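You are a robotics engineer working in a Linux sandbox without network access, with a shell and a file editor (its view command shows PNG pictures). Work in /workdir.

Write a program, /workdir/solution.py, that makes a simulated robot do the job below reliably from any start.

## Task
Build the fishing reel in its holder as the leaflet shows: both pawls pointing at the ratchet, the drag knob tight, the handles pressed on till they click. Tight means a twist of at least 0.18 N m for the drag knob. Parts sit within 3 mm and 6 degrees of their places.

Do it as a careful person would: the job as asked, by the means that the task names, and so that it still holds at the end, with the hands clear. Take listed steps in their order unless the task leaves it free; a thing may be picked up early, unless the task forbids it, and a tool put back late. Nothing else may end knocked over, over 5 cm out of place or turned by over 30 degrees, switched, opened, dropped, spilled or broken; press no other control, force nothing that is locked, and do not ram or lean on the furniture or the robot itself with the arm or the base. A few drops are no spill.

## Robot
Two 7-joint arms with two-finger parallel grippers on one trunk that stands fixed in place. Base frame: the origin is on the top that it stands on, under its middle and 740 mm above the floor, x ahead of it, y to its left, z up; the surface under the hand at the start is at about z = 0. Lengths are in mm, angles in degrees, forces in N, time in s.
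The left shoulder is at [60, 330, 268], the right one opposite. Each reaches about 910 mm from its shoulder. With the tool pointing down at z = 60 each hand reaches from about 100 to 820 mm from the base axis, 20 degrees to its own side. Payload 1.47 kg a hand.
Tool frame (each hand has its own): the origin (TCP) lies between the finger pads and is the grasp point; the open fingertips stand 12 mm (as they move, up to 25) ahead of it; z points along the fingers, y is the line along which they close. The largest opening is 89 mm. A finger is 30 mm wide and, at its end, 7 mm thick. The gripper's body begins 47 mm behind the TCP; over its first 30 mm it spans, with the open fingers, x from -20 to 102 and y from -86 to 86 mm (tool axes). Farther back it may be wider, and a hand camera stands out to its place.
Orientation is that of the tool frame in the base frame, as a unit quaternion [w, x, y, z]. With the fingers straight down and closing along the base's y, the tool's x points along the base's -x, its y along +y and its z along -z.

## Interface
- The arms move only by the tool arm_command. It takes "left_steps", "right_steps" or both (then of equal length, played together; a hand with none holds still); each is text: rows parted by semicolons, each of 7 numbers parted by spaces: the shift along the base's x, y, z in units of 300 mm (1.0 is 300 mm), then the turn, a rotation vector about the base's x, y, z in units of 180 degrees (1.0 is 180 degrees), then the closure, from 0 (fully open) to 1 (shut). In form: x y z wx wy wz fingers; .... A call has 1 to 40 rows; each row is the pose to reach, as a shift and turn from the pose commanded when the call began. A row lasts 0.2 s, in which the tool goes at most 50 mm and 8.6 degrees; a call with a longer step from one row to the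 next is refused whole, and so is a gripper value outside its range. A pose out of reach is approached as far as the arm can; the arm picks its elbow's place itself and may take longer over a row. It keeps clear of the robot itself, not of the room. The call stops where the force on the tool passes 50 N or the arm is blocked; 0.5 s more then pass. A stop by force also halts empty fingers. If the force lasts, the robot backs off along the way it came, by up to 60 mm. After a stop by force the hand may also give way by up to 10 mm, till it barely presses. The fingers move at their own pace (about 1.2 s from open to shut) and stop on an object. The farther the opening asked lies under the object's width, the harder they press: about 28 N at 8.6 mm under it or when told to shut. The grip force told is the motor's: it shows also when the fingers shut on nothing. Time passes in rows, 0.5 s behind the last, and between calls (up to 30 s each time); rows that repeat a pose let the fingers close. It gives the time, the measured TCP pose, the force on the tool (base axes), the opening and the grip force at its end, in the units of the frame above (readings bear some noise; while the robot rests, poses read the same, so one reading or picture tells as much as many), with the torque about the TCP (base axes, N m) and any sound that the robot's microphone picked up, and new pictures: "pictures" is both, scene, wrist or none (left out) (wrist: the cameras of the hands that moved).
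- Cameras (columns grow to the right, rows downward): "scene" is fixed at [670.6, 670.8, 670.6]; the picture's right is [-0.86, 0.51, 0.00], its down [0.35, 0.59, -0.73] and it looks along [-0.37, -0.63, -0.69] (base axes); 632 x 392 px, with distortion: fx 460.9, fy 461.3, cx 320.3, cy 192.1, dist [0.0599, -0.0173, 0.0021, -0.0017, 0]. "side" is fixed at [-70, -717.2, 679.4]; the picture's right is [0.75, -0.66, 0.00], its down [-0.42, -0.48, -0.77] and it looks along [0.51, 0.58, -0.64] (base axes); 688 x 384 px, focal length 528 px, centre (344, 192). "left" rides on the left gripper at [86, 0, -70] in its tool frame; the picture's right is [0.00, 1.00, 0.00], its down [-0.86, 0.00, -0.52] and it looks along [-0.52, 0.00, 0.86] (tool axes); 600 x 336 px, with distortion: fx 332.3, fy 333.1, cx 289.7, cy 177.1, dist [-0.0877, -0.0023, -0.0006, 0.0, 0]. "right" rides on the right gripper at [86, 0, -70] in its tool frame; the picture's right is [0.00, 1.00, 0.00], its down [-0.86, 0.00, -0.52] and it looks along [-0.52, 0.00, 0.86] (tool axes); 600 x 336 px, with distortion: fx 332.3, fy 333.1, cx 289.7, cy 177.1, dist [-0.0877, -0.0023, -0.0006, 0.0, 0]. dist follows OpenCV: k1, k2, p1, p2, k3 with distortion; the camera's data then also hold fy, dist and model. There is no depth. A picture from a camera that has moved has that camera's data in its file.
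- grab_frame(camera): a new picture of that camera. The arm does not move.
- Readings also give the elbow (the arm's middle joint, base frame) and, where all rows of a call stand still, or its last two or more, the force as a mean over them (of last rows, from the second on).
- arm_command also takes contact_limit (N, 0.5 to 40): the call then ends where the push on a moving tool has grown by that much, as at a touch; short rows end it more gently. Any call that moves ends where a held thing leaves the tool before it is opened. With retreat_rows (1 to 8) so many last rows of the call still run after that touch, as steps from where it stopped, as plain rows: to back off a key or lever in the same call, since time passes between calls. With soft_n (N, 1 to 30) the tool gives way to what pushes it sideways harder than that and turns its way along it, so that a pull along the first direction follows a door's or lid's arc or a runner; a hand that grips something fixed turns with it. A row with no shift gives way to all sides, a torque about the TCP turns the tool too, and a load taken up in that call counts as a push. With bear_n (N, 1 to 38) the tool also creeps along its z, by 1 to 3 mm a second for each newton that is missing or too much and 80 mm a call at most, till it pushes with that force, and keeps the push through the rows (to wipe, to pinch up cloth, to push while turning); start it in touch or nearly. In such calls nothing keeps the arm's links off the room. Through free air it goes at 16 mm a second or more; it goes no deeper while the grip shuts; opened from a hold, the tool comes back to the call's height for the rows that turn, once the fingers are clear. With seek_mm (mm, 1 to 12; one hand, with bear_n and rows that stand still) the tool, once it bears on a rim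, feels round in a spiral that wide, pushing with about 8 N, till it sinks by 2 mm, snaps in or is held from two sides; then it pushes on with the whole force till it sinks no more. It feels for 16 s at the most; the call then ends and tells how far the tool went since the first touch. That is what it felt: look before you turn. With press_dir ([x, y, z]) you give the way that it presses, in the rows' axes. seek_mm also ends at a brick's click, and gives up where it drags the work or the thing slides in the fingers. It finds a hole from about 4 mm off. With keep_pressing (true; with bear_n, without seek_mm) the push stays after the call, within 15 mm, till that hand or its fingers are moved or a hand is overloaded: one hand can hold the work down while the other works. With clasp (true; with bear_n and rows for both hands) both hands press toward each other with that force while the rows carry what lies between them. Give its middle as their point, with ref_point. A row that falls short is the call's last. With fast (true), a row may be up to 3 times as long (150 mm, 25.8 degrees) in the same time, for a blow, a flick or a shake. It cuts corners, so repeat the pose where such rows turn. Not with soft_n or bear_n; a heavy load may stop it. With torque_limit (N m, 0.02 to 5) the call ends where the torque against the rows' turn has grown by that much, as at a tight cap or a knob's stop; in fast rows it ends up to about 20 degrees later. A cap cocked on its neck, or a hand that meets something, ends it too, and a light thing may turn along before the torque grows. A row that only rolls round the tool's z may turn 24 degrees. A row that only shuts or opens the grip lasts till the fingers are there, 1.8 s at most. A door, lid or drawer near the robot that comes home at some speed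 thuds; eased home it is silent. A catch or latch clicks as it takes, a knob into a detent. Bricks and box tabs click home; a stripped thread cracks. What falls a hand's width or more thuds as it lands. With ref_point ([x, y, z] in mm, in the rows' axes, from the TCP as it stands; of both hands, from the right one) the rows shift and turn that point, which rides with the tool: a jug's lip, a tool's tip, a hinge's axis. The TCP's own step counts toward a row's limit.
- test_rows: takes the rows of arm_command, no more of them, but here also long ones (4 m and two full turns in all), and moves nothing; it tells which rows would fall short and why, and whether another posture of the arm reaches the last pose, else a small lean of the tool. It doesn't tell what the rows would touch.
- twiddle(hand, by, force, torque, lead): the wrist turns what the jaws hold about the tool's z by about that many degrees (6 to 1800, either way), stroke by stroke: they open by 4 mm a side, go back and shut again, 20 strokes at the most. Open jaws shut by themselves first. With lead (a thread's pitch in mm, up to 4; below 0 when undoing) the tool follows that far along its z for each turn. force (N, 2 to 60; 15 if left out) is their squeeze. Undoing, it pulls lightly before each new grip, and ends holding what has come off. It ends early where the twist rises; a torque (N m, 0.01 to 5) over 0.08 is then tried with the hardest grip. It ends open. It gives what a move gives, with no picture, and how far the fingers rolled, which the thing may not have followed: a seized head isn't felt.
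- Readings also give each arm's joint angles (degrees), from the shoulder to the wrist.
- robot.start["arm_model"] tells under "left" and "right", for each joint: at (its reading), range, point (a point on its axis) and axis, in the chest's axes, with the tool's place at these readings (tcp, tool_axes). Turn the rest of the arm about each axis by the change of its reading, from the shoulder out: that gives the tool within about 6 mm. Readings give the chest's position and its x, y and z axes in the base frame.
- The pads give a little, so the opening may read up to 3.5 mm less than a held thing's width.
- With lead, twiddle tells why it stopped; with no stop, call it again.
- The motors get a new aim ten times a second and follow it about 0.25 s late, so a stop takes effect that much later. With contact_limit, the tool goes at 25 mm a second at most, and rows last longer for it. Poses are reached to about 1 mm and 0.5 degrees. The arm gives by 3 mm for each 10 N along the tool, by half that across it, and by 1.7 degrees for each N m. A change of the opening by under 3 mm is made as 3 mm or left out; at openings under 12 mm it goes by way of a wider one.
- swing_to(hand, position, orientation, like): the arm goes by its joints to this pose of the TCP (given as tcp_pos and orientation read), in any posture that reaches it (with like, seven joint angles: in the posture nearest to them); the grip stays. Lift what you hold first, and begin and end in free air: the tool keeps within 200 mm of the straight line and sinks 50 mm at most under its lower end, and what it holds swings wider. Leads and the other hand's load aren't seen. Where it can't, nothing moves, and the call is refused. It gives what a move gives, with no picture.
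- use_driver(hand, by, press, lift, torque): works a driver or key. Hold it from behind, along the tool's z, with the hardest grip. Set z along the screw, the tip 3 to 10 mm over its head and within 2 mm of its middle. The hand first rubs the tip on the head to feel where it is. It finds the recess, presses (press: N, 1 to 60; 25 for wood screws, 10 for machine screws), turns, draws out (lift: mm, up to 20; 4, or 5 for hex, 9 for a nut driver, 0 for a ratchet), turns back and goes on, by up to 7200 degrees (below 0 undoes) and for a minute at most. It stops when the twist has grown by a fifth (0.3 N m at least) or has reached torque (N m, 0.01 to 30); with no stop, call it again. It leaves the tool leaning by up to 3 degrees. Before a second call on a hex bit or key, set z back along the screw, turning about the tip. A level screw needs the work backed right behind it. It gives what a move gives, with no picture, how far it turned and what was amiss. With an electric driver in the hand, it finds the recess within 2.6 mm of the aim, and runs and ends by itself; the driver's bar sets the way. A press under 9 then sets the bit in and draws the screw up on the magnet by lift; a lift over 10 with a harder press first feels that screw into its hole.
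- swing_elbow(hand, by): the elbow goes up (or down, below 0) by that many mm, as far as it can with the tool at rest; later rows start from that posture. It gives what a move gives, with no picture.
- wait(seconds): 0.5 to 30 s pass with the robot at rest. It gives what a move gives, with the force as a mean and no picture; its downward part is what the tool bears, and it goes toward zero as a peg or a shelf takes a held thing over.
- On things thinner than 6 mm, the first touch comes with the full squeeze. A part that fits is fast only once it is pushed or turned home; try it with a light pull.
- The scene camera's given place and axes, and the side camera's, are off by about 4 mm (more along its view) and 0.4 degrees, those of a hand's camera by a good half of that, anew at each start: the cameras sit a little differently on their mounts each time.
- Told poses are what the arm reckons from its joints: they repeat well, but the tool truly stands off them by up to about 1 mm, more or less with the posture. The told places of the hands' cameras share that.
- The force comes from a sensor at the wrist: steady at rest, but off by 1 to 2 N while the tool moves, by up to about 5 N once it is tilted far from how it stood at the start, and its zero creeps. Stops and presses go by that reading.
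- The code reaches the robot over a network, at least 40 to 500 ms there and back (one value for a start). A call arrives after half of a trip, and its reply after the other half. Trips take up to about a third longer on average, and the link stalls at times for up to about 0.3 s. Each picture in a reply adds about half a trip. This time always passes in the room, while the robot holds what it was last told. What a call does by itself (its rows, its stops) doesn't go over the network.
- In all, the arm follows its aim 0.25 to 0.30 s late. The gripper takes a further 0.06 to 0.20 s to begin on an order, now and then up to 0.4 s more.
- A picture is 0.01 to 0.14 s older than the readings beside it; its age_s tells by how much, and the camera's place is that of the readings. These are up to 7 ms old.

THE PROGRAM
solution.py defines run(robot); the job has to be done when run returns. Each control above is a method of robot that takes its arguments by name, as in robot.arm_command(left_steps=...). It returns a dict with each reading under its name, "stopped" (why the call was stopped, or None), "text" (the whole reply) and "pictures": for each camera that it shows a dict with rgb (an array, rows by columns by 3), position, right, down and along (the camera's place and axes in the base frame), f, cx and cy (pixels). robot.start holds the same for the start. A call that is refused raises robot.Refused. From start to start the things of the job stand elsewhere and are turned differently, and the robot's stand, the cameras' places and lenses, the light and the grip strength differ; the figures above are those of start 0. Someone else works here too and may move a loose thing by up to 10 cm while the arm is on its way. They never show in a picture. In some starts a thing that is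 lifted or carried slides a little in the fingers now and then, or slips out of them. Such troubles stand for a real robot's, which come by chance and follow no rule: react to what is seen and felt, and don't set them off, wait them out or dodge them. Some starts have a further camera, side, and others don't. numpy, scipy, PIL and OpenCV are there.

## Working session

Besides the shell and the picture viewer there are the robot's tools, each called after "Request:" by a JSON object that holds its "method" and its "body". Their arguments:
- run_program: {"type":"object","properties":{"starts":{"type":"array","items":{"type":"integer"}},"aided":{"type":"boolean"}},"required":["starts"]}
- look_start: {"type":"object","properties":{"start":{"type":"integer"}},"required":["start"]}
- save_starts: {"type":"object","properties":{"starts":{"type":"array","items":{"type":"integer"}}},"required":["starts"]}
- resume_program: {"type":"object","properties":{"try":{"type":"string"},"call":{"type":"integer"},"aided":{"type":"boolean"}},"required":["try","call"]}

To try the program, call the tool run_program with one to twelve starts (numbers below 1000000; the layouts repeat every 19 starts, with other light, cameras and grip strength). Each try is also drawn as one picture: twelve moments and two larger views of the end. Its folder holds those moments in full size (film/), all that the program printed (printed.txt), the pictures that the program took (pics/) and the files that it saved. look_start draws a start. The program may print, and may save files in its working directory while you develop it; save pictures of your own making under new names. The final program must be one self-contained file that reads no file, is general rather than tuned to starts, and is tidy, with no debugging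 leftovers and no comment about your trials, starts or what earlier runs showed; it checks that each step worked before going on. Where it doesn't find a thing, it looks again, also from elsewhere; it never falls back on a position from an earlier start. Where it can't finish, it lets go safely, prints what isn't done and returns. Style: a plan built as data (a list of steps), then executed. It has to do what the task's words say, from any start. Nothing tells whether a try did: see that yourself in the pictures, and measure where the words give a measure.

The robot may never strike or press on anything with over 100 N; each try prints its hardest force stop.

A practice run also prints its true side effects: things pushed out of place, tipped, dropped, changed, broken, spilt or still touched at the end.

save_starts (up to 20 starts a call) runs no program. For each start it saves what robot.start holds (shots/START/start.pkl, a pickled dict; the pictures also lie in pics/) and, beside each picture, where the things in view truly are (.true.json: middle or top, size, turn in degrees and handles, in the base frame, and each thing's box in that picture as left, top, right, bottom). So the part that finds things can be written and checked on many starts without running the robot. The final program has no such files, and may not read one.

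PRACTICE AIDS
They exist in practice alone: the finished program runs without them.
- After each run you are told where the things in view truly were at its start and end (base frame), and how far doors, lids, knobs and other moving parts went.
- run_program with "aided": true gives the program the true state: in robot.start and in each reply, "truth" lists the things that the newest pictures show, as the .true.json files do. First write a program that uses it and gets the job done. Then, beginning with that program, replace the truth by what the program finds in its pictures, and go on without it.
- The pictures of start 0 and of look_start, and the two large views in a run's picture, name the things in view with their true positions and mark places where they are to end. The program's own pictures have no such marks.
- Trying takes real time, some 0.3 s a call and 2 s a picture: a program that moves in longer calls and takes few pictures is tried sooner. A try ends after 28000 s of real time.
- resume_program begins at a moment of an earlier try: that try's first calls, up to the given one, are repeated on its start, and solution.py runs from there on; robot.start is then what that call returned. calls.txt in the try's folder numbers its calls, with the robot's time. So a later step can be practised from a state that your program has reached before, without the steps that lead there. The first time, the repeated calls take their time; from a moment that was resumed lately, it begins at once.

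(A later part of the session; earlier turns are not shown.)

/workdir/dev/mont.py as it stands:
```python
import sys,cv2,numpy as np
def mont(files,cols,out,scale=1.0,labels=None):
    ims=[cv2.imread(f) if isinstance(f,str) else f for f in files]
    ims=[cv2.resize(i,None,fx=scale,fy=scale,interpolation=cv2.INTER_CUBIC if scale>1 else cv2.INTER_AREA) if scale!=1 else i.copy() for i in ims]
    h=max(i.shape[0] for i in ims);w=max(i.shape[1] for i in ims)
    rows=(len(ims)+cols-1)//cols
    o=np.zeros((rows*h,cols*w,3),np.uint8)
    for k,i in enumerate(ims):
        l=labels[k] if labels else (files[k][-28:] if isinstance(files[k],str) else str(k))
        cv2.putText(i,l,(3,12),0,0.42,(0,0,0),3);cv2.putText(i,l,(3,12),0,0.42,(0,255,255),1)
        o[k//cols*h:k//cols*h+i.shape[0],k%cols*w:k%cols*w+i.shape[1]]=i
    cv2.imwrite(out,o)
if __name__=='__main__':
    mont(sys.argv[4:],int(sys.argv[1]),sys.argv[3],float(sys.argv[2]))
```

View /workdir/dev/a.png

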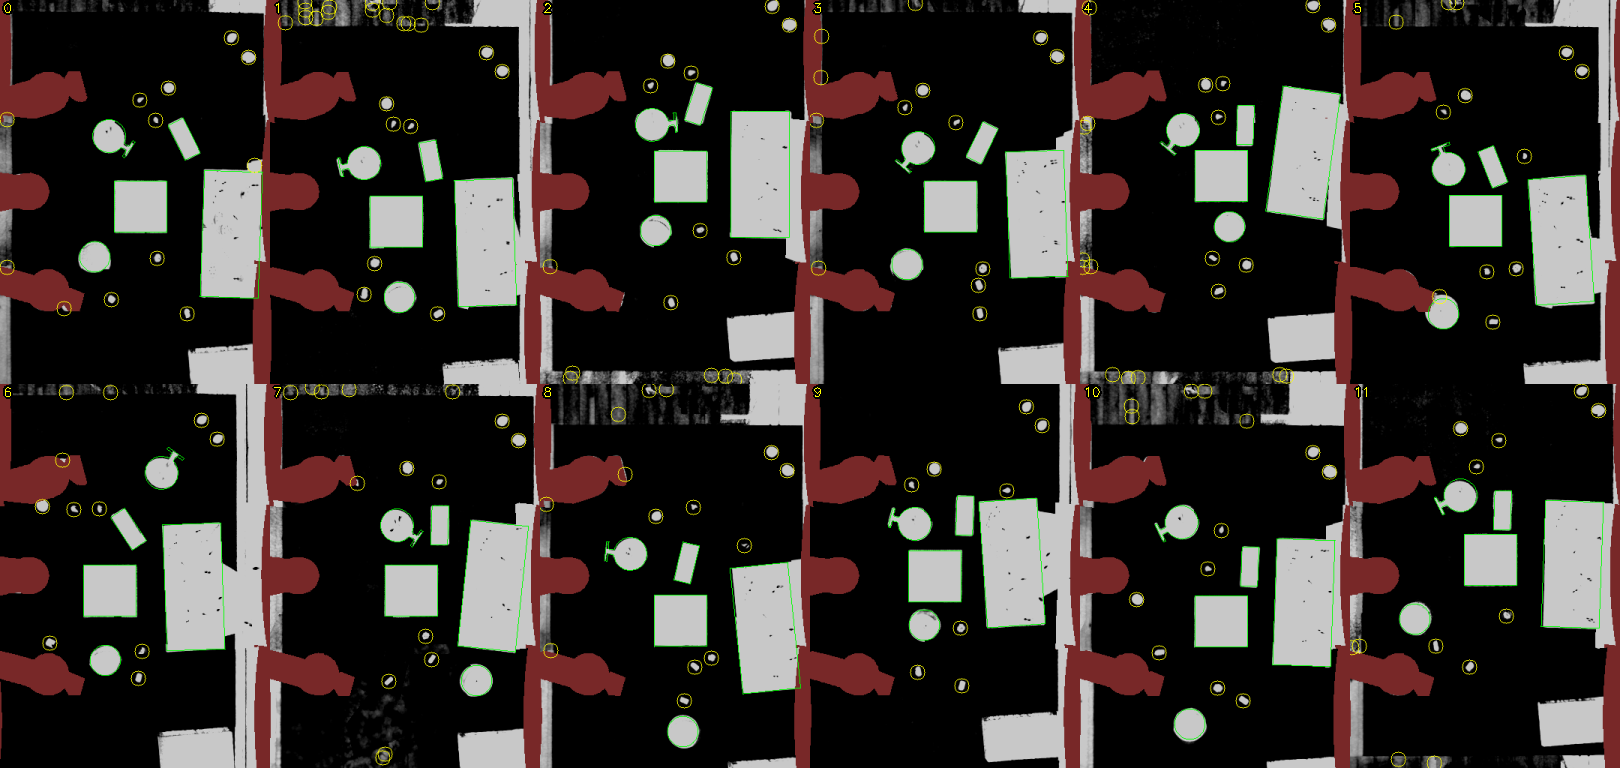

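```bash
cd /workdir && ls . src dev runs && cat src/a_base.py src/b_shapes.py
```

```text
.:
dev
pics
runs
shots
solution.py
src
start0

dev:
M.pkl
M2.pkl
a.png
b.png
c.png
common.py
e1.py
e2.py
e3.py
e4.py
e5.py
geo1.py
geo2.py
geo3.py
geo4.py
geo5.py
lib0.py
lib1.py
mont.py
t1.py
t2.py
t3.py
vis0.py

runs:
002_start9
003_start0
004_start0
005_start0
006_start4
007_start3
008_start0
009_start0
010_start0
011_start0
011_start1
011_start10
011_start11
011_start14
011_start15
011_start18
011_start2
011_start4
011_start5
011_start8
011_start9

src:
a_base.py
b_shapes.py
c_kin.py
d_vision.py
"""Builds the fishing reel in its holder, as the leaflet shows.

Units are mm, degrees, N and N m. Poses are 4 x 4 matrices in the base frame.
The job is the list PLAN at the end of this file; run() works through it.
"""
from dataclasses import dataclass, field

import cv2
import numpy as np
from scipy.ndimage import gaussian_filter1d
from scipy.spatial.transform import Rotation

inv = np.linalg.inv
norm = np.linalg.norm


class Trouble(Exception):
    """Something did not go as it should; the step at hand may be tried again."""


# ---------------------------------------------------------------- poses

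def shift(x=0.0, y=0.0, z=0.0):
    T = np.eye(4)
    T[:3, 3] = x, y, z
    return T


def turn(x=0.0, y=0.0, z=0.0):
    """The turn by a rotation vector."""
    T = np.eye(4)
    T[:3, :3] = Rotation.from_rotvec([x, y, z], degrees=True).as_matrix()
    return T


def flat(x, y, z=0.0, yaw=0.0):
    return shift(x, y, z) @ turn(z=yaw)


def nudge(step):
    """The pose for three shifts followed by a rotation vector."""
    return shift(*step[:3]) @ turn(*step[3:])


def pointing(point, head, lean=0.0):
    """The tool at a point, fingers down, with its camera toward the heading.

    A positive lean tips the wrist over to the camera's side.
    """
    return flat(*point, head) @ turn(y=lean) @ turn(x=180)


def apply(T, points):
    return np.asarray(points, float) @ T[:3, :3].T + T[:3, 3]


def rotvec(T):
    return Rotation.from_matrix(T[..., :3, :3]).as_rotvec(degrees=True)


def yaw_of(T):
    return np.degrees(np.arctan2(T[1, 0], T[0, 0]))


def tilt_of(T):
    return np.degrees(np.arccos(np.clip(T[2, 2], -1, 1)))


def wrap(angle, period=360):
    return (angle + period / 2) % period - period / 2


def polar(radius, angle):
    angle = np.radians(angle)
    return np.stack([radius * np.cos(angle), radius * np.sin(angle)], -1)


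# ---------------------------------------------------------------- shapes

def circle(x, y, radius, z):
    """Points along a level circle and the tangents there."""
    count = int(np.clip(4 * radius, 12, 96))
    angles = (np.arange(count) + 0.5) * 360 / count
    return (np.c_[polar(radius, angles) + (x, y), np.full(count, z)],
            np.c_[polar(1, angles + 90), np.zeros(count)])


def segment(start, end):
    """Points along a straight edge and the tangents there."""
    span = np.subtract(end, start)
    count = int(np.clip(norm(span) / 1.5, 1, 24))
    steps = (np.arange(count)[:, None] + 0.5) / count
    return start + steps * span, np.tile(span / norm(span), (count, 1))


def rectangle(x0, x1, y0, y1):
    return [(x0, y0), (x1, y0), (x1, y1), (x0, y1)]


class Turned:
    """A solid of revolution about an upright axis; its profile is (radius, height) from the bottom up."""

    def __init__(self, profile, at=(0, 0), bore=0.0, smooth=()):
        self.radii, self.heights = np.array(profile, float).T
        self.at, self.bore = np.array(at, float), bore
        self.low, self.high = self.heights[0], self.heights[-1]
        self.rings = [circle(*at, *point) for i, point in enumerate(profile) if i not in smooth]
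        if bore:
            self.rings += [circle(*at, bore, self.low), circle(*at, bore, self.high)]

    def edges(self, eye):
        """The rims, and the flanks as they stand out for an eye at that place."""
        edges = list(self.rings)
        away = eye[:2] - self.at
        toward = np.degrees(np.arctan2(away[1], away[0]))
        for r0, r1, z0, z1 in zip(self.radii, self.radii[1:], self.heights, self.heights[1:]):
            if z1 - z0 >= 2:
                cosine = (r0 + (r1 - r0) / (z1 - z0) * (eye[2] - z0)) / max(norm(away), 1e-6)
                if abs(cosine) < 1:
                    for angle in toward + np.array([-1, 1]) * np.degrees(np.arccos(cosine)):
                        edges.append(segment(np.r_[self.at + polar(r0, angle), z0],
                                             np.r_[self.at + polar(r1, angle), z1]))
        return edges

    def holds(self, points):
        """Which points lie inside, by a little."""
        out = np.hypot(points[:, 0] - self.at[0], points[:, 1] - self.at[1])
        z = points[:, 2]
        return ((z > self.low + 0.2) & (z < self.high - 0.2) & (out > (self.bore + 0.25 if self.bore else -1))
                & (out < np.interp(z, self.heights, self.radii) - 0.25))

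    def gap(self, points):
        out = norm(points[..., :2] - self.at, axis=-1)
        out = np.maximum(out - self.radii.max(), self.bore - out)
        return box_gap(out, np.maximum(points[..., 2] - self.high, self.low - points[..., 2]))

    def slabs(self):
        """Clouds of points whose convex hulls make up the solid."""
        rings = [np.c_[self.at + polar(r, np.arange(0, 360, 15)), np.full(24, z)]
                 for r, z in zip(self.radii, self.heights)]
        return [np.vstack(pair) for pair in zip(rings, rings[1:])]


class Prism:
    """An upright prism over any outline."""

    def __init__(self, outline, low, high):
        self.outline, self.low, self.high = np.array(outline, float), low, high
        self.corner = self.outline.min(0)
        self.size = self.outline.max(0) - self.corner
        self.sides = list(zip(self.outline, np.roll(self.outline, -1, 0)))
        self.rims = [segment(np.r_[a, z], np.r_[b, z]) for a, b in self.sides for z in (low, high)]
        plan = np.zeros((np.ceil(self.size * 8).astype(int) + 1)[::-1], np.uint8)
        cv2.fillPoly(plan, [np.round((self.outline - self.corner) * 8).astype(np.int32)], 1)
        self.plan = cv2.erode(plan, np.ones((5, 5)), borderValue=0) > 0

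    def edges(self, eye):
        return self.rims

    def holds(self, points):
        cells = (points[:, :2] - self.corner) * 8
        inside = ((points[:, 2] > self.low + 0.2) & (points[:, 2] < self.high - 0.2)
                  & (cells > 0).all(1) & (cells < self.size * 8).all(1))
        column, row = np.round(cells[inside]).astype(int).T
        inside[inside] = self.plan[row, column]
        return inside

    def gap(self, points):
        out = np.abs(points[..., :2] - self.corner - self.size / 2) - self.size / 2
        return box_gap(box_gap(out[..., 0], out[..., 1]),
                       np.maximum(points[..., 2] - self.high, self.low - points[..., 2]))

    def slabs(self):
        return [np.array([(*point, z) for point in self.outline for z in (self.low, self.high)])]


def box_gap(a, b):
    return np.hypot(np.maximum(a, 0), np.maximum(b, 0)) + np.minimum(np.maximum(a, b), 0)


class Shape:
    """Solids, and circles (x, y, radius, z) that are marked on them."""

    def __init__(self, *solids, marks=()):
        self.solids = solids
        self.marks = [circle(*mark) for mark in marks]
        self.slabs = [slab for solid in solids for slab in solid.slabs()]
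        self.cloud = np.vstack(self.slabs)
        self.height = self.cloud[:, 2].max()
        self.radius = norm(self.cloud[:, :2], axis=1).max()
        self.middle = np.array([0, 0, self.height / 2])

    def edges(self, eye):
        edges = self.marks + [edge for solid in self.solids for edge in solid.edges(eye)]
        return np.vstack([edge[0] for edge in edges]), np.vstack([edge[1] for edge in edges])

    def holds(self, points):
        inside = (points[:, 2] < self.height) & (np.abs(points[:, :2]).max(1) < self.radius) & (points[:, 2] > 0)
        near = points[inside]
        inside[inside] = np.any([solid.holds(near) for solid in self.solids], 0)
        return inside

    def gap(self, points):
        return np.min([solid.gap(points) for solid in self.solids], 0)


def star(radii, lobes):
    return polar(np.tile(radii, lobes), np.linspace(0, 360, lobes * len(radii), endpoint=False))


HOLDER_TOP = 16
RING = np.linspace(-169, 169, 17)
HOLDER = Shape(Prism(rectangle(-94, 79, -84, 84), 0, HOLDER_TOP),
               Prism(np.vstack([polar(66.4, RING), polar(59.3, RING[::-1])]), HOLDER_TOP, 25),
               marks=[(x, y, 4.3, 18) for x in (-81.6, 66.6) for y in (-71.6, 71.6)])
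LEAFLET = Shape(Prism(rectangle(-96.5, 96.5, -210, 210), 0, 1))
BOARD = Shape(Prism(rectangle(-65, 65, -28, 28), 0, 10),
              *[Turned([(3.5, 10), (3.5, 24)], (x, 0)) for x in (-35, 35)])
FRAME = Shape(Turned([(55, 0), (55, 16)], bore=52), Turned([(52, 0), (52, 4)]),
              Turned([(5, 4), (5, 61.5), (4.1, 62.5), (4.1, 71), (3, 73)], smooth=(2, 3)),
              *[Turned([(2, 4), (2, 16.5), (1.5, 18)], (x, 0), smooth=(1,)) for x in (-32.5, 32.5)],
              Prism(rectangle(-8, 8, -75, -55), 4, 14.5), Prism(rectangle(-32, 32, -83, -75), 6, 25))
RATCHET = Shape(Turned([(14.6, 0), (14.6, 6.5)], bore=5.3), Turned([(11, 6.5), (11, 13)], bore=5.3))
PAWL = Shape(Turned([(7, 0), (7, 12)], bore=2.75), Prism([(5, -4.8), (15, -0.9), (15, 0.9), (5, 4.8)], 0, 6))
CORK = Shape(Turned([(18, 0), (18, 5)], bore=5.4))
BRASS = Shape(Turned([(13, 0), (13, 4)], bore=5.4))
SPOOL = Shape(Turned([(51, 0), (51, 3)]), Turned([(36, 3), (36, 22)]), Turned([(51, 22), (51, 25)]),
              Turned([(12, 25), (12, 35)], bore=5.4),
              *[Turned([(2.9, 25), (2.9, 35), (1.9, 37)], (x, 0), smooth=(1,)) for x in (-40, 40)],
              marks=[(*polar(29, angle), 6.3, 25) for angle in range(30, 360, 60)])
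KNOB = Shape(Turned([(11, 0), (11, 4)], bore=4.2), Prism(star([13.4, 15.3, 16.1, 15.3], 8), 4, 16),
             marks=[(0, 0, 4.2, 16)])
HANDLE = Shape(Turned([(7.4, 0), (7.5, 14), (8.5, 22), (6, 26)], smooth=(1,)), marks=[(0, 0, 3, 0)])
```

```bash
cd /workdir && cat src/c_kin.py src/d_vision.py
```

```text
# ---------------------------------------------------------------- the robot's body

FULL_WIDTH = 88.9


def fingertip(width):
    """How far the fingertips stand ahead of the TCP at an opening."""
    return np.sqrt(55 ** 2 - (width / 2 - 9) ** 2) - 29.7


def hand_balls(width):
    """Balls (x, y, z, radius in the tool frame) that cover a hand."""
    tip, half = fingertip(width), width / 2
    balls = [(-45, 0, -90, 18), (-45, 0, -112, 18), (94, 0, -83, 24), (62, 0, -112, 18)]
    for side in (-1, 1):
        balls += [(x, side * (half + 4), tip - up, 4) for x in (-11.5, -4, 4, 11.5) for up in (4, 11)]
        balls += [(x, side * (half + 7), tip - up, 7.5) for x in (-8, 8) for up in (22, 35, 48)]
        balls += [(0, side * (half + 16), -38, 13), (0, side * (half + 28), -58, 16),
                  (0, side * 14, -85, 38), (0, side * 10, -115, 38)]
    return np.array(balls, float)


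class Chain:
    """The kinematics of one arm. All methods take stacks of postures."""

    def __init__(self, model, chest):
        self.at = np.array(model["at"], float)
        self.low, self.high = np.array(model["range"], float).T
        self.points = apply(chest, model["point"])
        self.axes = np.array(model["axis"]) @ chest[:3, :3].T
        self.axes /= norm(self.axes, axis=1, keepdims=True)
        self.tool = chest @ shift(*model["tcp"])
        self.tool[:3, :3] = chest[:3, :3] @ np.transpose(model["tool_axes"])
        self.shoulder = self.points[0]
        self.sense = np.sign(self.axes[0, 2])

    def azimuth(self, point):
        return np.degrees(np.arctan2(point[1] - self.shoulder[1], point[0] - self.shoulder[0]))

    def forward(self, joints):
        """The tool's poses, and a point and the axis of each joint."""
        T = np.tile(np.eye(4), (len(joints), 1, 1))
        points, axes = [], []
        for angle, point, axis in zip((joints - self.at).T, self.points, self.axes):
            points.append(T[:, :3, :3] @ point + T[:, :3, 3])
            axes.append(T[:, :3, :3] @ axis)
            link = np.tile(np.eye(4), (len(joints), 1, 1))
            link[:, :3, :3] = Rotation.from_rotvec(angle[:, None] * axis, degrees=True).as_matrix()
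            link[:, :3, 3] = point - link[:, :3, :3] @ point
            T = T @ link
        return T @ self.tool, np.stack(points, 1), np.stack(axes, 1)

    def solve(self, goal, seeds, margin=4):
        """Postures near the seeds that reach the goal, and which of them do."""
        joints = np.clip(seeds, self.low + margin, self.high - margin)
        for left in range(40, 0, -1):
            tools, points, axes = self.forward(joints)
            error = np.c_[goal[:3, 3] - tools[:, :3, 3], 3 * rotvec(goal @ inv(tools))]
            J = np.concatenate([np.radians(np.cross(axes, tools[:, None, :3, 3] - points)), 3 * axes], 2)
            pull = 0.3 * (seeds - joints) * (left > 12)
            step = pull
            free = np.ones_like(joints)
            for _ in range(2):
                K = J * free[..., None]
                rest = error - np.einsum("nij,ni->nj", K, pull)
                gain = np.linalg.solve(K.transpose(0, 2, 1) @ K + 0.05 * np.eye(6), rest[..., None])
                step = free * pull + (K @ gain)[..., 0]
                free = 1.0 - (((joints <= self.low + margin) & (step < 0))
                              | ((joints >= self.high - margin) & (step > 0)))
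            step *= 25 / np.maximum(np.abs(step).max(1, keepdims=True), 25)
            joints = np.clip(joints + step, self.low + margin, self.high - margin)
        return joints, norm(error, axis=1) < 1

    def plain(self, goal):
        """The seed with the whole arm in one upright plane."""
        wrist = apply(goal, (0, 0, -247))
        azimuth = self.azimuth(wrist)
        head = np.degrees(np.arctan2(goal[0, 1], -goal[1, 1]))
        return np.array([self.sense * azimuth, 0, 0, 130, 0, 50, -self.sense * wrap(head - azimuth)])

    def postures(self, goal, swivel):
        """The plain posture for a goal, or those with the elbow swung round, plainest first."""
        plain = self.plain(goal)
        seeds = plain[None]
        if swivel:
            seeds = plain + np.array([(a - b / 2, up, b, 20, c, 0, 0) for a in (-45, 0, 45) for up in (-50, 30)
                                      for b in (-80, 0, 80) for c in (-90, 0, 90)])
        joints, reached = self.solve(goal, seeds)
        joints = joints[reached]
        return joints[np.argsort(oddness(joints))]

    def balls(self, joints, width, load=()):
        """Balls that cover the upper arm, forearm, wrist, hand and its load: centres and radii."""
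        tools, points, axes = self.forward(joints)
        elbow, wrist = points[:, 3], points[:, 4]
        forearm = wrist + axes[:, 4] * np.sum((elbow - wrist) * axes[:, 4], 1, keepdims=True)
        neck = tools[:, :3, 3] - 247 * tools[:, :3, 2]
        centres = [points[:, 0] + t * (elbow - points[:, 0]) for t in np.linspace(0.2, 1, 5)]
        centres += [forearm + t * (wrist - forearm) for t in np.linspace(0, 1, 7)]
        centres += [neck + d * tools[:, :3, 2] for d in (0, 40, 80)]
        hand = np.vstack([hand_balls(width), np.reshape(load, (-1, 4))])
        in_room = hand[:, :3] @ tools[:, :3, :3].transpose(0, 2, 1) + tools[:, None, :3, 3]
        return np.concatenate([np.stack(centres, 1), in_room], 1), np.r_[[56] * 5, [48] * 7, [44] * 3, hand[:, 3]]


def oddness(joints):
    """How far postures are from the plain one, and how near to the wrist's end stop."""
    return (np.abs(joints[..., 2]) + np.abs(joints[..., 4])
            + 2 * np.maximum(np.abs(joints[..., 6]) - 120, 0) + 2 * np.maximum(joints[..., 3] - 168, 0))


# ---------------------------------------------------------------- pictures

SIGHT_LINE = np.r_[np.arange(0.8, 20, 0.8), np.arange(20, 130, 2.0)]


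@dataclass(eq=False)
class Thing:
    """A shape at a pose."""
    shape: Shape
    pose: np.ndarray
    name: str = ""

    @property
    def middle(self):
        return apply(self.pose, self.shape.middle)


class Image:
    """What views and charts share: free marks the pixels that count, foreign those that are not table."""

    def paint(self, layer, cloud, value):
        hull = cv2.convexHull(np.clip(self.project(cloud) * 16, -6e4, 6e4).astype(np.int32))
        cv2.fillConvexPoly(layer, hull, value, shift=4)

    def hide(self, cloud):
        """Leaves out what lies behind the convex hull of some points."""
        self.paint(self.free, cloud, 0)

    def silhouette(self, thing, grown=0):
        layer = np.zeros_like(self.free)
        for slab in thing.shape.slabs:
            self.paint(layer, apply(thing.pose, slab), 1)
        return cv2.dilate(layer, disc(grown))

    def leave_out(self, things, grown=2):
        for thing in things:
            self.free[self.silhouette(thing, grown) > 0] = 0

    def match(self, thing, reach):
        """Slides a thing by up to reach pixels to where its silhouette stands out best; returns how well, up to 1."""
        inside = self.silhouette(thing)
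        around = cv2.dilate(inside, disc(4)) - inside
        if not inside.any():
            return 0.0
        x, y, w, h = cv2.boundingRect(around)
        stencil = (inside / inside.sum() - around / around.sum())[y:y + h, x:x + w].astype(np.float32)
        evidence = np.pad((self.foreign - 0.5) * self.free, reach)[y:y + h + 2 * reach, x:x + w + 2 * reach]
        _, score, _, best = cv2.minMaxLoc(cv2.matchTemplate(evidence.astype(np.float32), stencil, cv2.TM_CCORR))
        middle = thing.middle
        thing.pose = shift(*self.on_level(self.project(middle) + best - reach, middle[2]) - middle) @ thing.pose
        return score


def disc(radius):
    return cv2.getStructuringElement(cv2.MORPH_ELLIPSE, (2 * radius + 1, 2 * radius + 1))


class View(Image):
    """A picture from a hand's camera, with the camera's place and lens."""

    def __init__(self, picture, tool, width, mount):
        self.image = picture["rgb"].astype(np.float32)
        self.tool = tool
        self.told = shift(*picture["position"])
        self.told[:3, :3] = Rotation.from_matrix(np.c_[picture["right"], picture["down"], picture["along"]]).as_matrix()
        self.pose = self.told @ mount
        self.focal = np.array([picture["f"], picture.get("fy", picture["f"])])
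        self.centre = np.array([picture["cx"], picture["cy"]])
        self.dist = np.array(picture.get("dist", np.zeros(5)), float)
        self.free = np.pad(np.ones(np.subtract(self.image.shape[:2], 6), np.uint8), 3)
        for cloud in finger_clouds(width):
            self.hide(apply(tool, cloud))
        self.foreign = self.unlike_table()

    @property
    def eye(self):
        return self.pose[:3, 3]

    def project(self, points):
        local = (points - self.eye) @ self.pose[:3, :3]
        x, y = np.moveaxis(local[..., :2] / np.maximum(local[..., 2:], 1.0), -1, 0)
        k1, k2, p1, p2, k3 = self.dist
        r2 = np.minimum(x * x + y * y, 2.0)
        gain = 1 + r2 * (k1 + r2 * (k2 + r2 * k3))
        bent = [x * gain + 2 * p1 * x * y + p2 * (r2 + 2 * x * x), y * gain + 2 * p2 * x * y + p1 * (r2 + 2 * y * y)]
        return np.stack(bent, -1) * self.focal + self.centre

    def on_level(self, pixel, z):
        """The point at height z that shows at a pixel."""
        lens = np.array([[self.focal[0], 0, self.centre[0]], [0, self.focal[1], self.centre[1]], [0, 0, 1]])
        ray = self.pose[:3, :3] @ np.r_[cv2.undistortPoints(np.array([[pixel]], float), lens, self.dist).ravel(), 1]
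        return self.eye + ray * (z - self.eye[2]) / ray[2]

    def sample(self, layer, pixels):
        """A layer's values at a two-dimensional array of pixels; zero outside the picture."""
        return cv2.remap(layer, pixels.astype(np.float32), None, cv2.INTER_LINEAR)

    def unlike_table(self):
        """0 where the table shows and 1 elsewhere: in any light, only the table has R B well over G G."""
        red, green, blue = np.moveaxis(np.log(cv2.GaussianBlur(self.image, (0, 0), 0.7) + 6), -1, 0)
        tint = red + blue - 2 * green
        usual = max(np.percentile(tint[self.free > 0], 80), 0.25)
        nearby = cv2.morphologyEx(cv2.GaussianBlur(tint, (0, 0), 3), cv2.MORPH_CLOSE, np.ones((71, 71)))
        return np.clip((0.8 - tint / np.clip(nearby, 0.45 * usual, usual)) / 0.55, 0, 1)

    def edges(self, thing, others=()):
        """The points on a thing's edges that this view can see, and their tangents, in the thing's frame."""
        points, tangents = thing.shape.edges(apply(inv(thing.pose), self.eye))
        in_room = apply(thing.pose, points)
        seen = self.sample(self.free, self.project(in_room)[None])[0] > 0
        rays = self.eye - in_room[seen]
        rays /= norm(rays, axis=1, keepdims=True)
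        march = (in_room[seen, None] + rays[:, None] * SIGHT_LINE[:, None]).reshape(-1, 3)
        hidden = np.any([other.shape.holds(apply(inv(other.pose), march)) for other in (thing, *others)], 0)
        seen[seen] = ~hidden.reshape(-1, len(SIGHT_LINE)).any(1)
        return points[seen], tangents[seen]

    def across(self, points, tangents):
        """The pixels of edge points, with the directions along and across the edge."""
        pixels = self.project(points)
        along = self.project(points + 0.1 * tangents) - pixels
        along /= norm(along, axis=1, keepdims=True) + 1e-9
        return pixels, along, along[:, ::-1] * (-1, 1)

    def snap(self, points, tangents, reach):
        """The picture's nearest edge within reach of each point: pixel, normal and strength from 0 to 1."""
        pixels, along, normal = self.across(points, tangents)
        steps = np.arange(-reach - 2, reach + 2.01, 0.5)
        line = pixels[:, None] + steps[:, None] * normal[:, None]
        profile = np.mean([self.sample(self.image, line + k * along[:, None]) for k in (-1, 0, 1)], 0)
        slope = 2 * norm(gaussian_filter1d(profile, 1.3, axis=1, order=1, mode="nearest"), axis=2)
        peak = (slope >= np.roll(slope, 1, 1)) & (slope > np.roll(slope, -1, 1)) & (np.abs(steps) <= reach)
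        best = np.argmax(np.sqrt(slope * peak) * np.exp(-0.5 * (steps / (0.6 * reach)) ** 2), 1)
        best, rows = np.clip(best, 1, len(steps) - 2), np.arange(len(points))
        before, top, after = (slope[rows, best + k] for k in (-1, 0, 1))
        offset = steps[best] + 0.5 * np.clip(0.5 * (before - after) / np.minimum(before - 2 * top + after, -1e-6), -1, 1)
        contrast = top * peak[rows, best] / (profile.mean((1, 2)) + 30)
        return pixels + offset[:, None] * normal, normal, np.clip((contrast - 0.025) / 0.09, 0, 1)


class Chart(Image):
    """The table from straight above, put together from views: a cell is foreign if none shows table there."""

    CELL = 2.5
    CORNER = np.array([-100.0, -640.0])

    def __init__(self, views):
        cells = np.stack(np.meshgrid(np.arange(360), np.arange(512)), -1)
        points = np.dstack([self.CORNER + self.CELL * cells, np.full(cells.shape[:2], 3.0)])
        self.foreign = np.ones(cells.shape[:2], np.float32)
        self.free = np.zeros(cells.shape[:2], np.uint8)
        for view in views:
            pixels = view.project(points)
            seen = view.sample(view.free * 255, pixels) == 255
            shown = view.sample(cv2.dilate(view.foreign, disc(1)), pixels)
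            self.foreign[seen] = np.minimum(self.foreign, shown)[seen]
            self.free[seen] = 1

    def project(self, points):
        return (points[..., :2] - self.CORNER) / self.CELL

    def on_level(self, cell, z):
        return np.r_[self.CORNER + self.CELL * np.asarray(cell), z]

    def search(self, shape, yaws, near=(350, 0), reach=620):
        """The best place for a large shape that stands upright, and how well it matches there."""
        tries = [Thing(shape, flat(*near, 0, yaw)) for yaw in yaws]
        scores = [self.match(thing, int(reach / self.CELL)) for thing in tries]
        return tries[np.argmax(scores)], max(scores)

    def specks(self):
        """The middles of patches as small as a small part."""
        _, _, stats, middles = cv2.connectedComponentsWithStats(((self.foreign > 0.5) & (self.free > 0)).astype(np.uint8))
        return [self.on_level(middle, 0) for (*_, w, h, area), middle in zip(stats[1:], middles[1:])
                if area * self.CELL ** 2 > 70 and max(w, h) * self.CELL < 70]


def finger_clouds(width):
    """Corners of boxes round the fingers and their links, in the tool frame."""
    tip, half = fingertip(width), width / 2
    boxes = [(16, -0.5, 8.5, tip + 0.3, tip - 60), (12, 0, 15, tip - 13, tip - 60), (16, 0, 25, tip - 44, tip - 70)]
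    return [np.array([(x, side * (half + y), z) for x in (-reach, reach) for y in ys for z in (z0, z1)])
            for side in (-1, 1) for reach, *ys, z0, z1 in boxes]


def fit(views, loose, fixed=(), mount=None, reaches=(5, 3, 2, 1.5, 1.5)):
    """Moves things till their edges lie on those in the pictures.

    loose holds pairs of a thing and its leeway: the spread of three shifts and three turns about the thing's
    middle, along the base's axes or those of a pose that comes third. fixed things only hide others. With a
    mount, the camera's seat is fitted too and returned; otherwise the share of each thing's edges that is met.
    """
    things = [entry[0] for entry in loose]
    starts = [thing.pose for thing in things]
    pivots = [shift(*entry[0].middle) @ (shift(*-entry[2][:3, 3]) @ entry[2] if entry[2:] else np.eye(4))
              for entry in loose]
    leeway = np.concatenate([entry[1] for entry in loose] + [[] if mount is None else [3, 3, 3, 0.3, 0.3, 0.3]])
    active = np.flatnonzero(leeway)
    state = np.zeros(len(leeway))

    def arrange(values):
        for i, (thing, start, pivot) in enumerate(zip(things, starts, pivots)):
            thing.pose = pivot @ nudge(values[6 * i:6 * i + 6]) @ inv(pivot) @ start
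        if mount is not None:
            for view in views:
                view.pose = view.told @ mount @ nudge(values[-6:])

    def misses(values):
        arrange(values)
        return np.concatenate([np.sum((view.project(apply(thing.pose, points)) - pixels) * normals, 1)
                               for view, thing, points, pixels, normals, _ in matches])

    for reach in reaches:
        matches = []
        for view in views:
            for thing in things:
                points, tangents = view.edges(thing, [other for other in (*things, *fixed) if other is not thing])
                if len(points):
                    found = view.snap(apply(thing.pose, points), tangents @ thing.pose[:3, :3].T, reach)
                    matches.append((view, thing, points, *found))
        if not matches:
            return mount if mount is not None else [0.0] * len(things)
        strength = np.concatenate([match[5] for match in matches])
        miss = misses(state)
        J = np.array([(misses(state + 0.01 * np.eye(len(state))[i]) - miss) / 0.01 for i in active]).T
        step = np.zeros(len(active))
        for _ in range(8):
            weight = strength / (1 + ((miss + J @ step) / (0.25 * reach)) ** 2)
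            prior = leeway[active] ** -2.0
            step = np.linalg.solve(J.T @ (J * weight[:, None]) + np.diag(prior),
                                   -J.T @ (weight * miss) - prior * state[active])
        state[active] += step
        met = strength * np.exp(-0.5 * (misses(state) / 0.7) ** 2)
    if mount is not None:
        return mount @ nudge(state[-6:])
    owners = np.concatenate([np.full(len(match[2]), things.index(match[1])) for match in matches])
    return [met[owners == i].sum() / max(np.sum(owners == i), 20) for i in range(len(things))]
```

```bash
cd /workdir && cat dev/common.py dev/t3.py dev/e5.py; cat dev/lib1.py
```

```text
import pickle,time,json,glob,sys
sys.path.insert(0,'dev')
from mont import mont
exec(''.join(open(f).read() for f in sorted(glob.glob('src/[a-e]_*.py'))))
np.set_printoptions(suppress=True,precision=2,linewidth=170)
def toolpose(s):
    q=s['q'];T=shift(*s['p']);T[:3,:3]=Rotation.from_quat([*q[1:],q[0]]).as_matrix();return T
def mkview(s,mount=np.eye(4)): return View(s['pic'],toolpose(s),s['w'],mount)
def draw(v,things,fixed=(),scale=4,pad=14,crop=True,mask=False):
    im=cv2.resize(v.image[...,::-1].astype(np.uint8),None,fx=scale,fy=scale,interpolation=cv2.INTER_CUBIC);U=[np.zeros((0,2))]
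    for t in things:
        P,_=v.edges(t,[o for o in (*things,*fixed) if o is not t]);uv=v.project(apply(t.pose,P));U.append(uv)
        for u in uv: cv2.circle(im,tuple(np.round((u+.5)*scale-.5).astype(int)),1 if scale>2 else 0,(0,255,0),-1)
    if mask:
        cs,_=cv2.findContours(cv2.resize(v.free,None,fx=scale,fy=scale),cv2.RETR_LIST,cv2.CHAIN_APPROX_SIMPLE);cv2.drawContours(im,cs,-1,(255,255,0),1)
    U=np.vstack(U)
    if not crop or not len(U): return im
    lo=np.maximum((U.min(0)-pad)*scale,0).astype(int);hi=((U.max(0)+pad)*scale).astype(int)
    return im[lo[1]:hi[1],lo[0]:hi[0]]
def load(run): return pickle.load(open(glob.glob(f'runs/{run}*/shots.pkl')[0],'rb'))
exec(open('dev/common.py').read())
def cyl(x,y,r,z0,z1): return np.vstack([np.c_[polar(r,np.arange(0,360,20))+(x,y),np.full(18,z)] for z in(z0,z1)])
ims=[]
for k in (0,1,2,4,5,8,9,10,11,14,15,18):
    S=pickle.load(open(f'runs/011_start{k}/shots.pkl','rb'));t0=time.time()
    V=[mkview(s) for s in S[:8]]
    for v in V:
        for x,y,r in ((60,330,68),(60,-330,68),(0,0,60)):
            v.hide(cyl(x,y,r,0,15));v.hide(cyl(x,y,r-12,0,330))
    c=Chart(V);im=np.dstack([c.foreign*200*c.free+40*(1-c.free)]*3).astype(np.uint8);im[...,2][c.free==0]=120
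    T={}
    for s in S:
        for t in s['truth']: T[(t['name'],tuple(t['centre']))]=t
    out=[]
    for nm,sh,yaws,kw in (('leaf',LEAFLET,range(-24,25,2),dict(near=(620,0),reach=300)),('holder',HOLDER,range(-20,21,2),{}),('frame',FRAME,range(0,360,8),{}),('spool',SPOOL,[0],{}),('board',BOARD,range(0,180,4),{})):
        th,sc=c.search(sh,yaws,**kw);c.leave_out([th],3)
        cs,_=cv2.findContours(c.silhouette(th),0,1);cv2.drawContours(im,cs,-1,(0,255,0),1)
        tr=[t for t in T.values() if nm in t['name']];p=apply(th.pose,(0,-14 if nm=='frame' else 0,0))[:2]
        out.append('%s %.2f %s'%(nm,sc,(np.round(p-tr[0]['centre'][:2]),round(wrap(yaw_of(th.pose)-tr[0]['yaw'],90))) if tr else (p,round(yaw_of(th.pose)))))
    sp=c.specks()
    for p in sp: cv2.circle(im,tuple(c.project(p).astype(int)),10,(0,255,255),1)
    sm=[t for t in T.values() if t['name'].split()[-1] in('ratchet','pawl','knob','handle')]
    print(k,' '.join(out).replace('array',''),len(sp),[round(min(norm(p[:2]-t['centre'][:2]) for p in sp)) for t in sm],round(time.time()-t0,1))
    ims.append(im[::-1])
mont(ims,6,'dev/a.png',0.75)
import pickle,time
SH=[]
def run(robot):
    r=robot.start;chest=shift(*r['chest position'])
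    C={s:Chain(r['arm_model'][s],chest) for s in('left','right')}
    def swing(side,T):
        q=C[side].postures(T,0)
        if not len(q): q=C[side].postures(T,1)
        x=Rotation.from_matrix(T[:3,:3]).as_quat();t=time.time()
        r=robot.swing_to(hand=side,position=[float(v) for v in T[:3,3]],orientation=[float(v) for v in (x[3],*x[:3])],like=[float(v) for v in q[0]])
        print(side,r['clock'],round(time.time()-t,1),np.round(np.array(r[side+'_tcp_pos'])-T[:3,3],1),np.round(q[0]),r[side+'_joint angles'],r['stopped'])
        return r
    def look(side,r,tag):
        g=robot.grab_frame(camera=side)
        SH.append(dict(tag=tag,side=side,pic=g['pictures'][side],p=r[side+'_tcp_pos'],q=r[side+'_orientation'],w=r[side+'_width'],J=r[side+'_joint angles'],truth=g.get('truth')))
    up={s+'_steps':';'.join('0 0 %f 0 0 0 0'%((350-r[s+'_tcp_pos'][2])/300*k/4) for k in(1,2,3,4)) for s in C}
    r=robot.arm_command(**up)
    park={s:pointing((60+60,k*(330+300),300),k*80) for s,k in(('left',1),('right',-1))}
    swing('right',park['right'])
    for s,k in(('left',1),('right',-1)):
        for x,y,h in ((450,300,0),(340,430,90),(210,120,-20),(330,40,-90)):
            r=swing(s,pointing((x,k*y,330),k*h,-31));look(s,r,'survey')
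        swing(s,park[s])
    for c in ('scene',):
        g=robot.grab_frame(camera=c);SH.append(dict(tag=c,pic=g['pictures'][c],truth=g.get('truth')))
    pickle.dump(SH,open('shots.pkl','wb'))
import numpy as np, cv2, json, pickle, time
from scipy.spatial.transform import Rotation as Rot
def quat2R(q): return Rot.from_quat([q[1],q[2],q[3],q[0]])
def R2quat(R):
    q=R.as_quat(); return [float(q[3]),float(q[0]),float(q[1]),float(q[2])]
def wrap(a): return (a+180)%360-180
def tool(head=0,lean=0):
    """head: direction from TCP to camera; lean>0: wrist leans to the camera side"""
    return Rot.from_euler('z',head,degrees=True)*Rot.from_euler('y',lean,degrees=True)*Rot.from_euler('x',180,degrees=True)
BASE={'left':np.array([60,330.]),'right':np.array([60,-330.])}
CAM=np.array([86.,0,-70]);ALONG=np.array([-0.5171,0,0.8559])
SHOTS=[]
class Arm:
    def __init__(s,robot,side,st):
        s.robot=robot;s.side=side;s.st=st;s.grip=0.0;s.base=BASE[side]
    @property
    def p(s): return np.array(s.st['r'][s.side+'_tcp_pos'],float)
    @property
    def R(s): return quat2R(s.st['r'][s.side+'_orientation'])
    def rd(s,k): return s.st['r'][s.side+'_'+k]
    def rows(s,rows,**kw):
        t=';'.join(' '.join('%.6f'%v for v in [*(np.array(d)/300),*(np.array(w)/180),g]) for d,w,g in rows)
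        r=s.robot.arm_command(**{s.side+'_steps':t},**kw); s.st['r']=r; s.grip=rows[-1][2]
        return r
    def move(s,p=None,R=None,grip=None,step=45,astep=8,hold=0,**kw):
        d=np.zeros(3) if p is None else np.array(p,float)-s.p
        w=np.zeros(3) if R is None else (R*s.R.inv()).as_rotvec(degrees=True)
        g=s.grip if grip is None else grip
        n=int(max(1,np.ceil(np.linalg.norm(d)/step),np.ceil(np.linalg.norm(w)/astep)))
        return s.rows([(d*k/n,w*k/n,g) for k in range(1,n+1)]+[(d,w,g)]*hold,**kw)
    def azim(s,p): return np.degrees(np.arctan2(p[1]-s.base[1],p[0]-s.base[0]))
    def state(s):
        p=s.p;M=s.R.as_matrix()
        head=np.degrees(np.arctan2(-M[0,1],M[1,1]))+180
        lean=np.degrees(np.arctan2(-M[2,0],-M[2,2]))
        j7=s.rd('joint angles')[6]*(1 if s.side=='left' else -1)
        a=j7+wrap(head-s.azim(p)-j7)
        return np.array([s.azim(p),np.linalg.norm(p[:2]-s.base),p[2],a,lean])
    def pose(s,v):
        return np.array([*(s.base+v[1]*np.array([np.cos(np.radians(v[0])),np.sin(np.radians(v[0]))])),v[2]]),tool(v[0]+v[3],v[4])
    def travel(s,p,head,lean=0,**kw):
        p=np.array(p,float)
        v0=s.state();v1=np.array([s.azim(p),np.linalg.norm(p[:2]-s.base),p[2],wrap(head-s.azim(p)),lean])
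        n=1
        while True:
            P=[(s.p,s.R)]+[s.pose(v0+(v1-v0)*k/n) for k in range(1,n+1)]
            if all(np.linalg.norm(a[0]-b[0])<45 and np.degrees((a[1]*b[1].inv()).magnitude())<8 for a,b in zip(P,P[1:])): break
            n+=1
        P=P[1:]
        while P:
            c,P=P[:20],P[20:]
            r=s.rows([(q-s.p,(R*s.R.inv()).as_rotvec(degrees=True),s.grip) for q,R in c]+([] if P else [(c[-1][0]-s.p,(c[-1][1]*s.R.inv()).as_rotvec(degrees=True),s.grip)]),**kw)
        return r
    def look(s,tag=''):
        r=s.robot.grab_frame(camera=s.side)
        SHOTS.append(dict(tag=tag,side=s.side,pic=r['pictures'][s.side],p=s.p,q=s.rd('orientation'),w=s.rd('width'),J=s.rd('joint angles'),truth=r.get('truth')))
        return r
    def say(s,tag=''):
        r=s.st['r']
        print(tag,'t',r['clock'],s.side,'p',s.p,'q',s.rd('orientation'),'F',s.rd('ft_force'),'T',s.rd('wrist_torque'),'w',s.rd('width'),'gf',s.rd('grip_force'),'J',s.rd('joint angles'),'stop',(r['stopped'] or '')[:60])
def view(arm,target,dist,a=0,lean=0,tag=''):
    head=arm.azim(target)+a
    R=tool(head,lean)
    p=np.array(target,float)-R.apply(CAM+ALONG*dist)
    arm.travel(p,head,lean); arm.say('view '+tag)
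    return arm.look(tag)
def truth(r,name): return [t for t in r['truth'] if t['name']==name]
def dump(): pickle.dump(SHOTS,open('shots.pkl','wb'))
```

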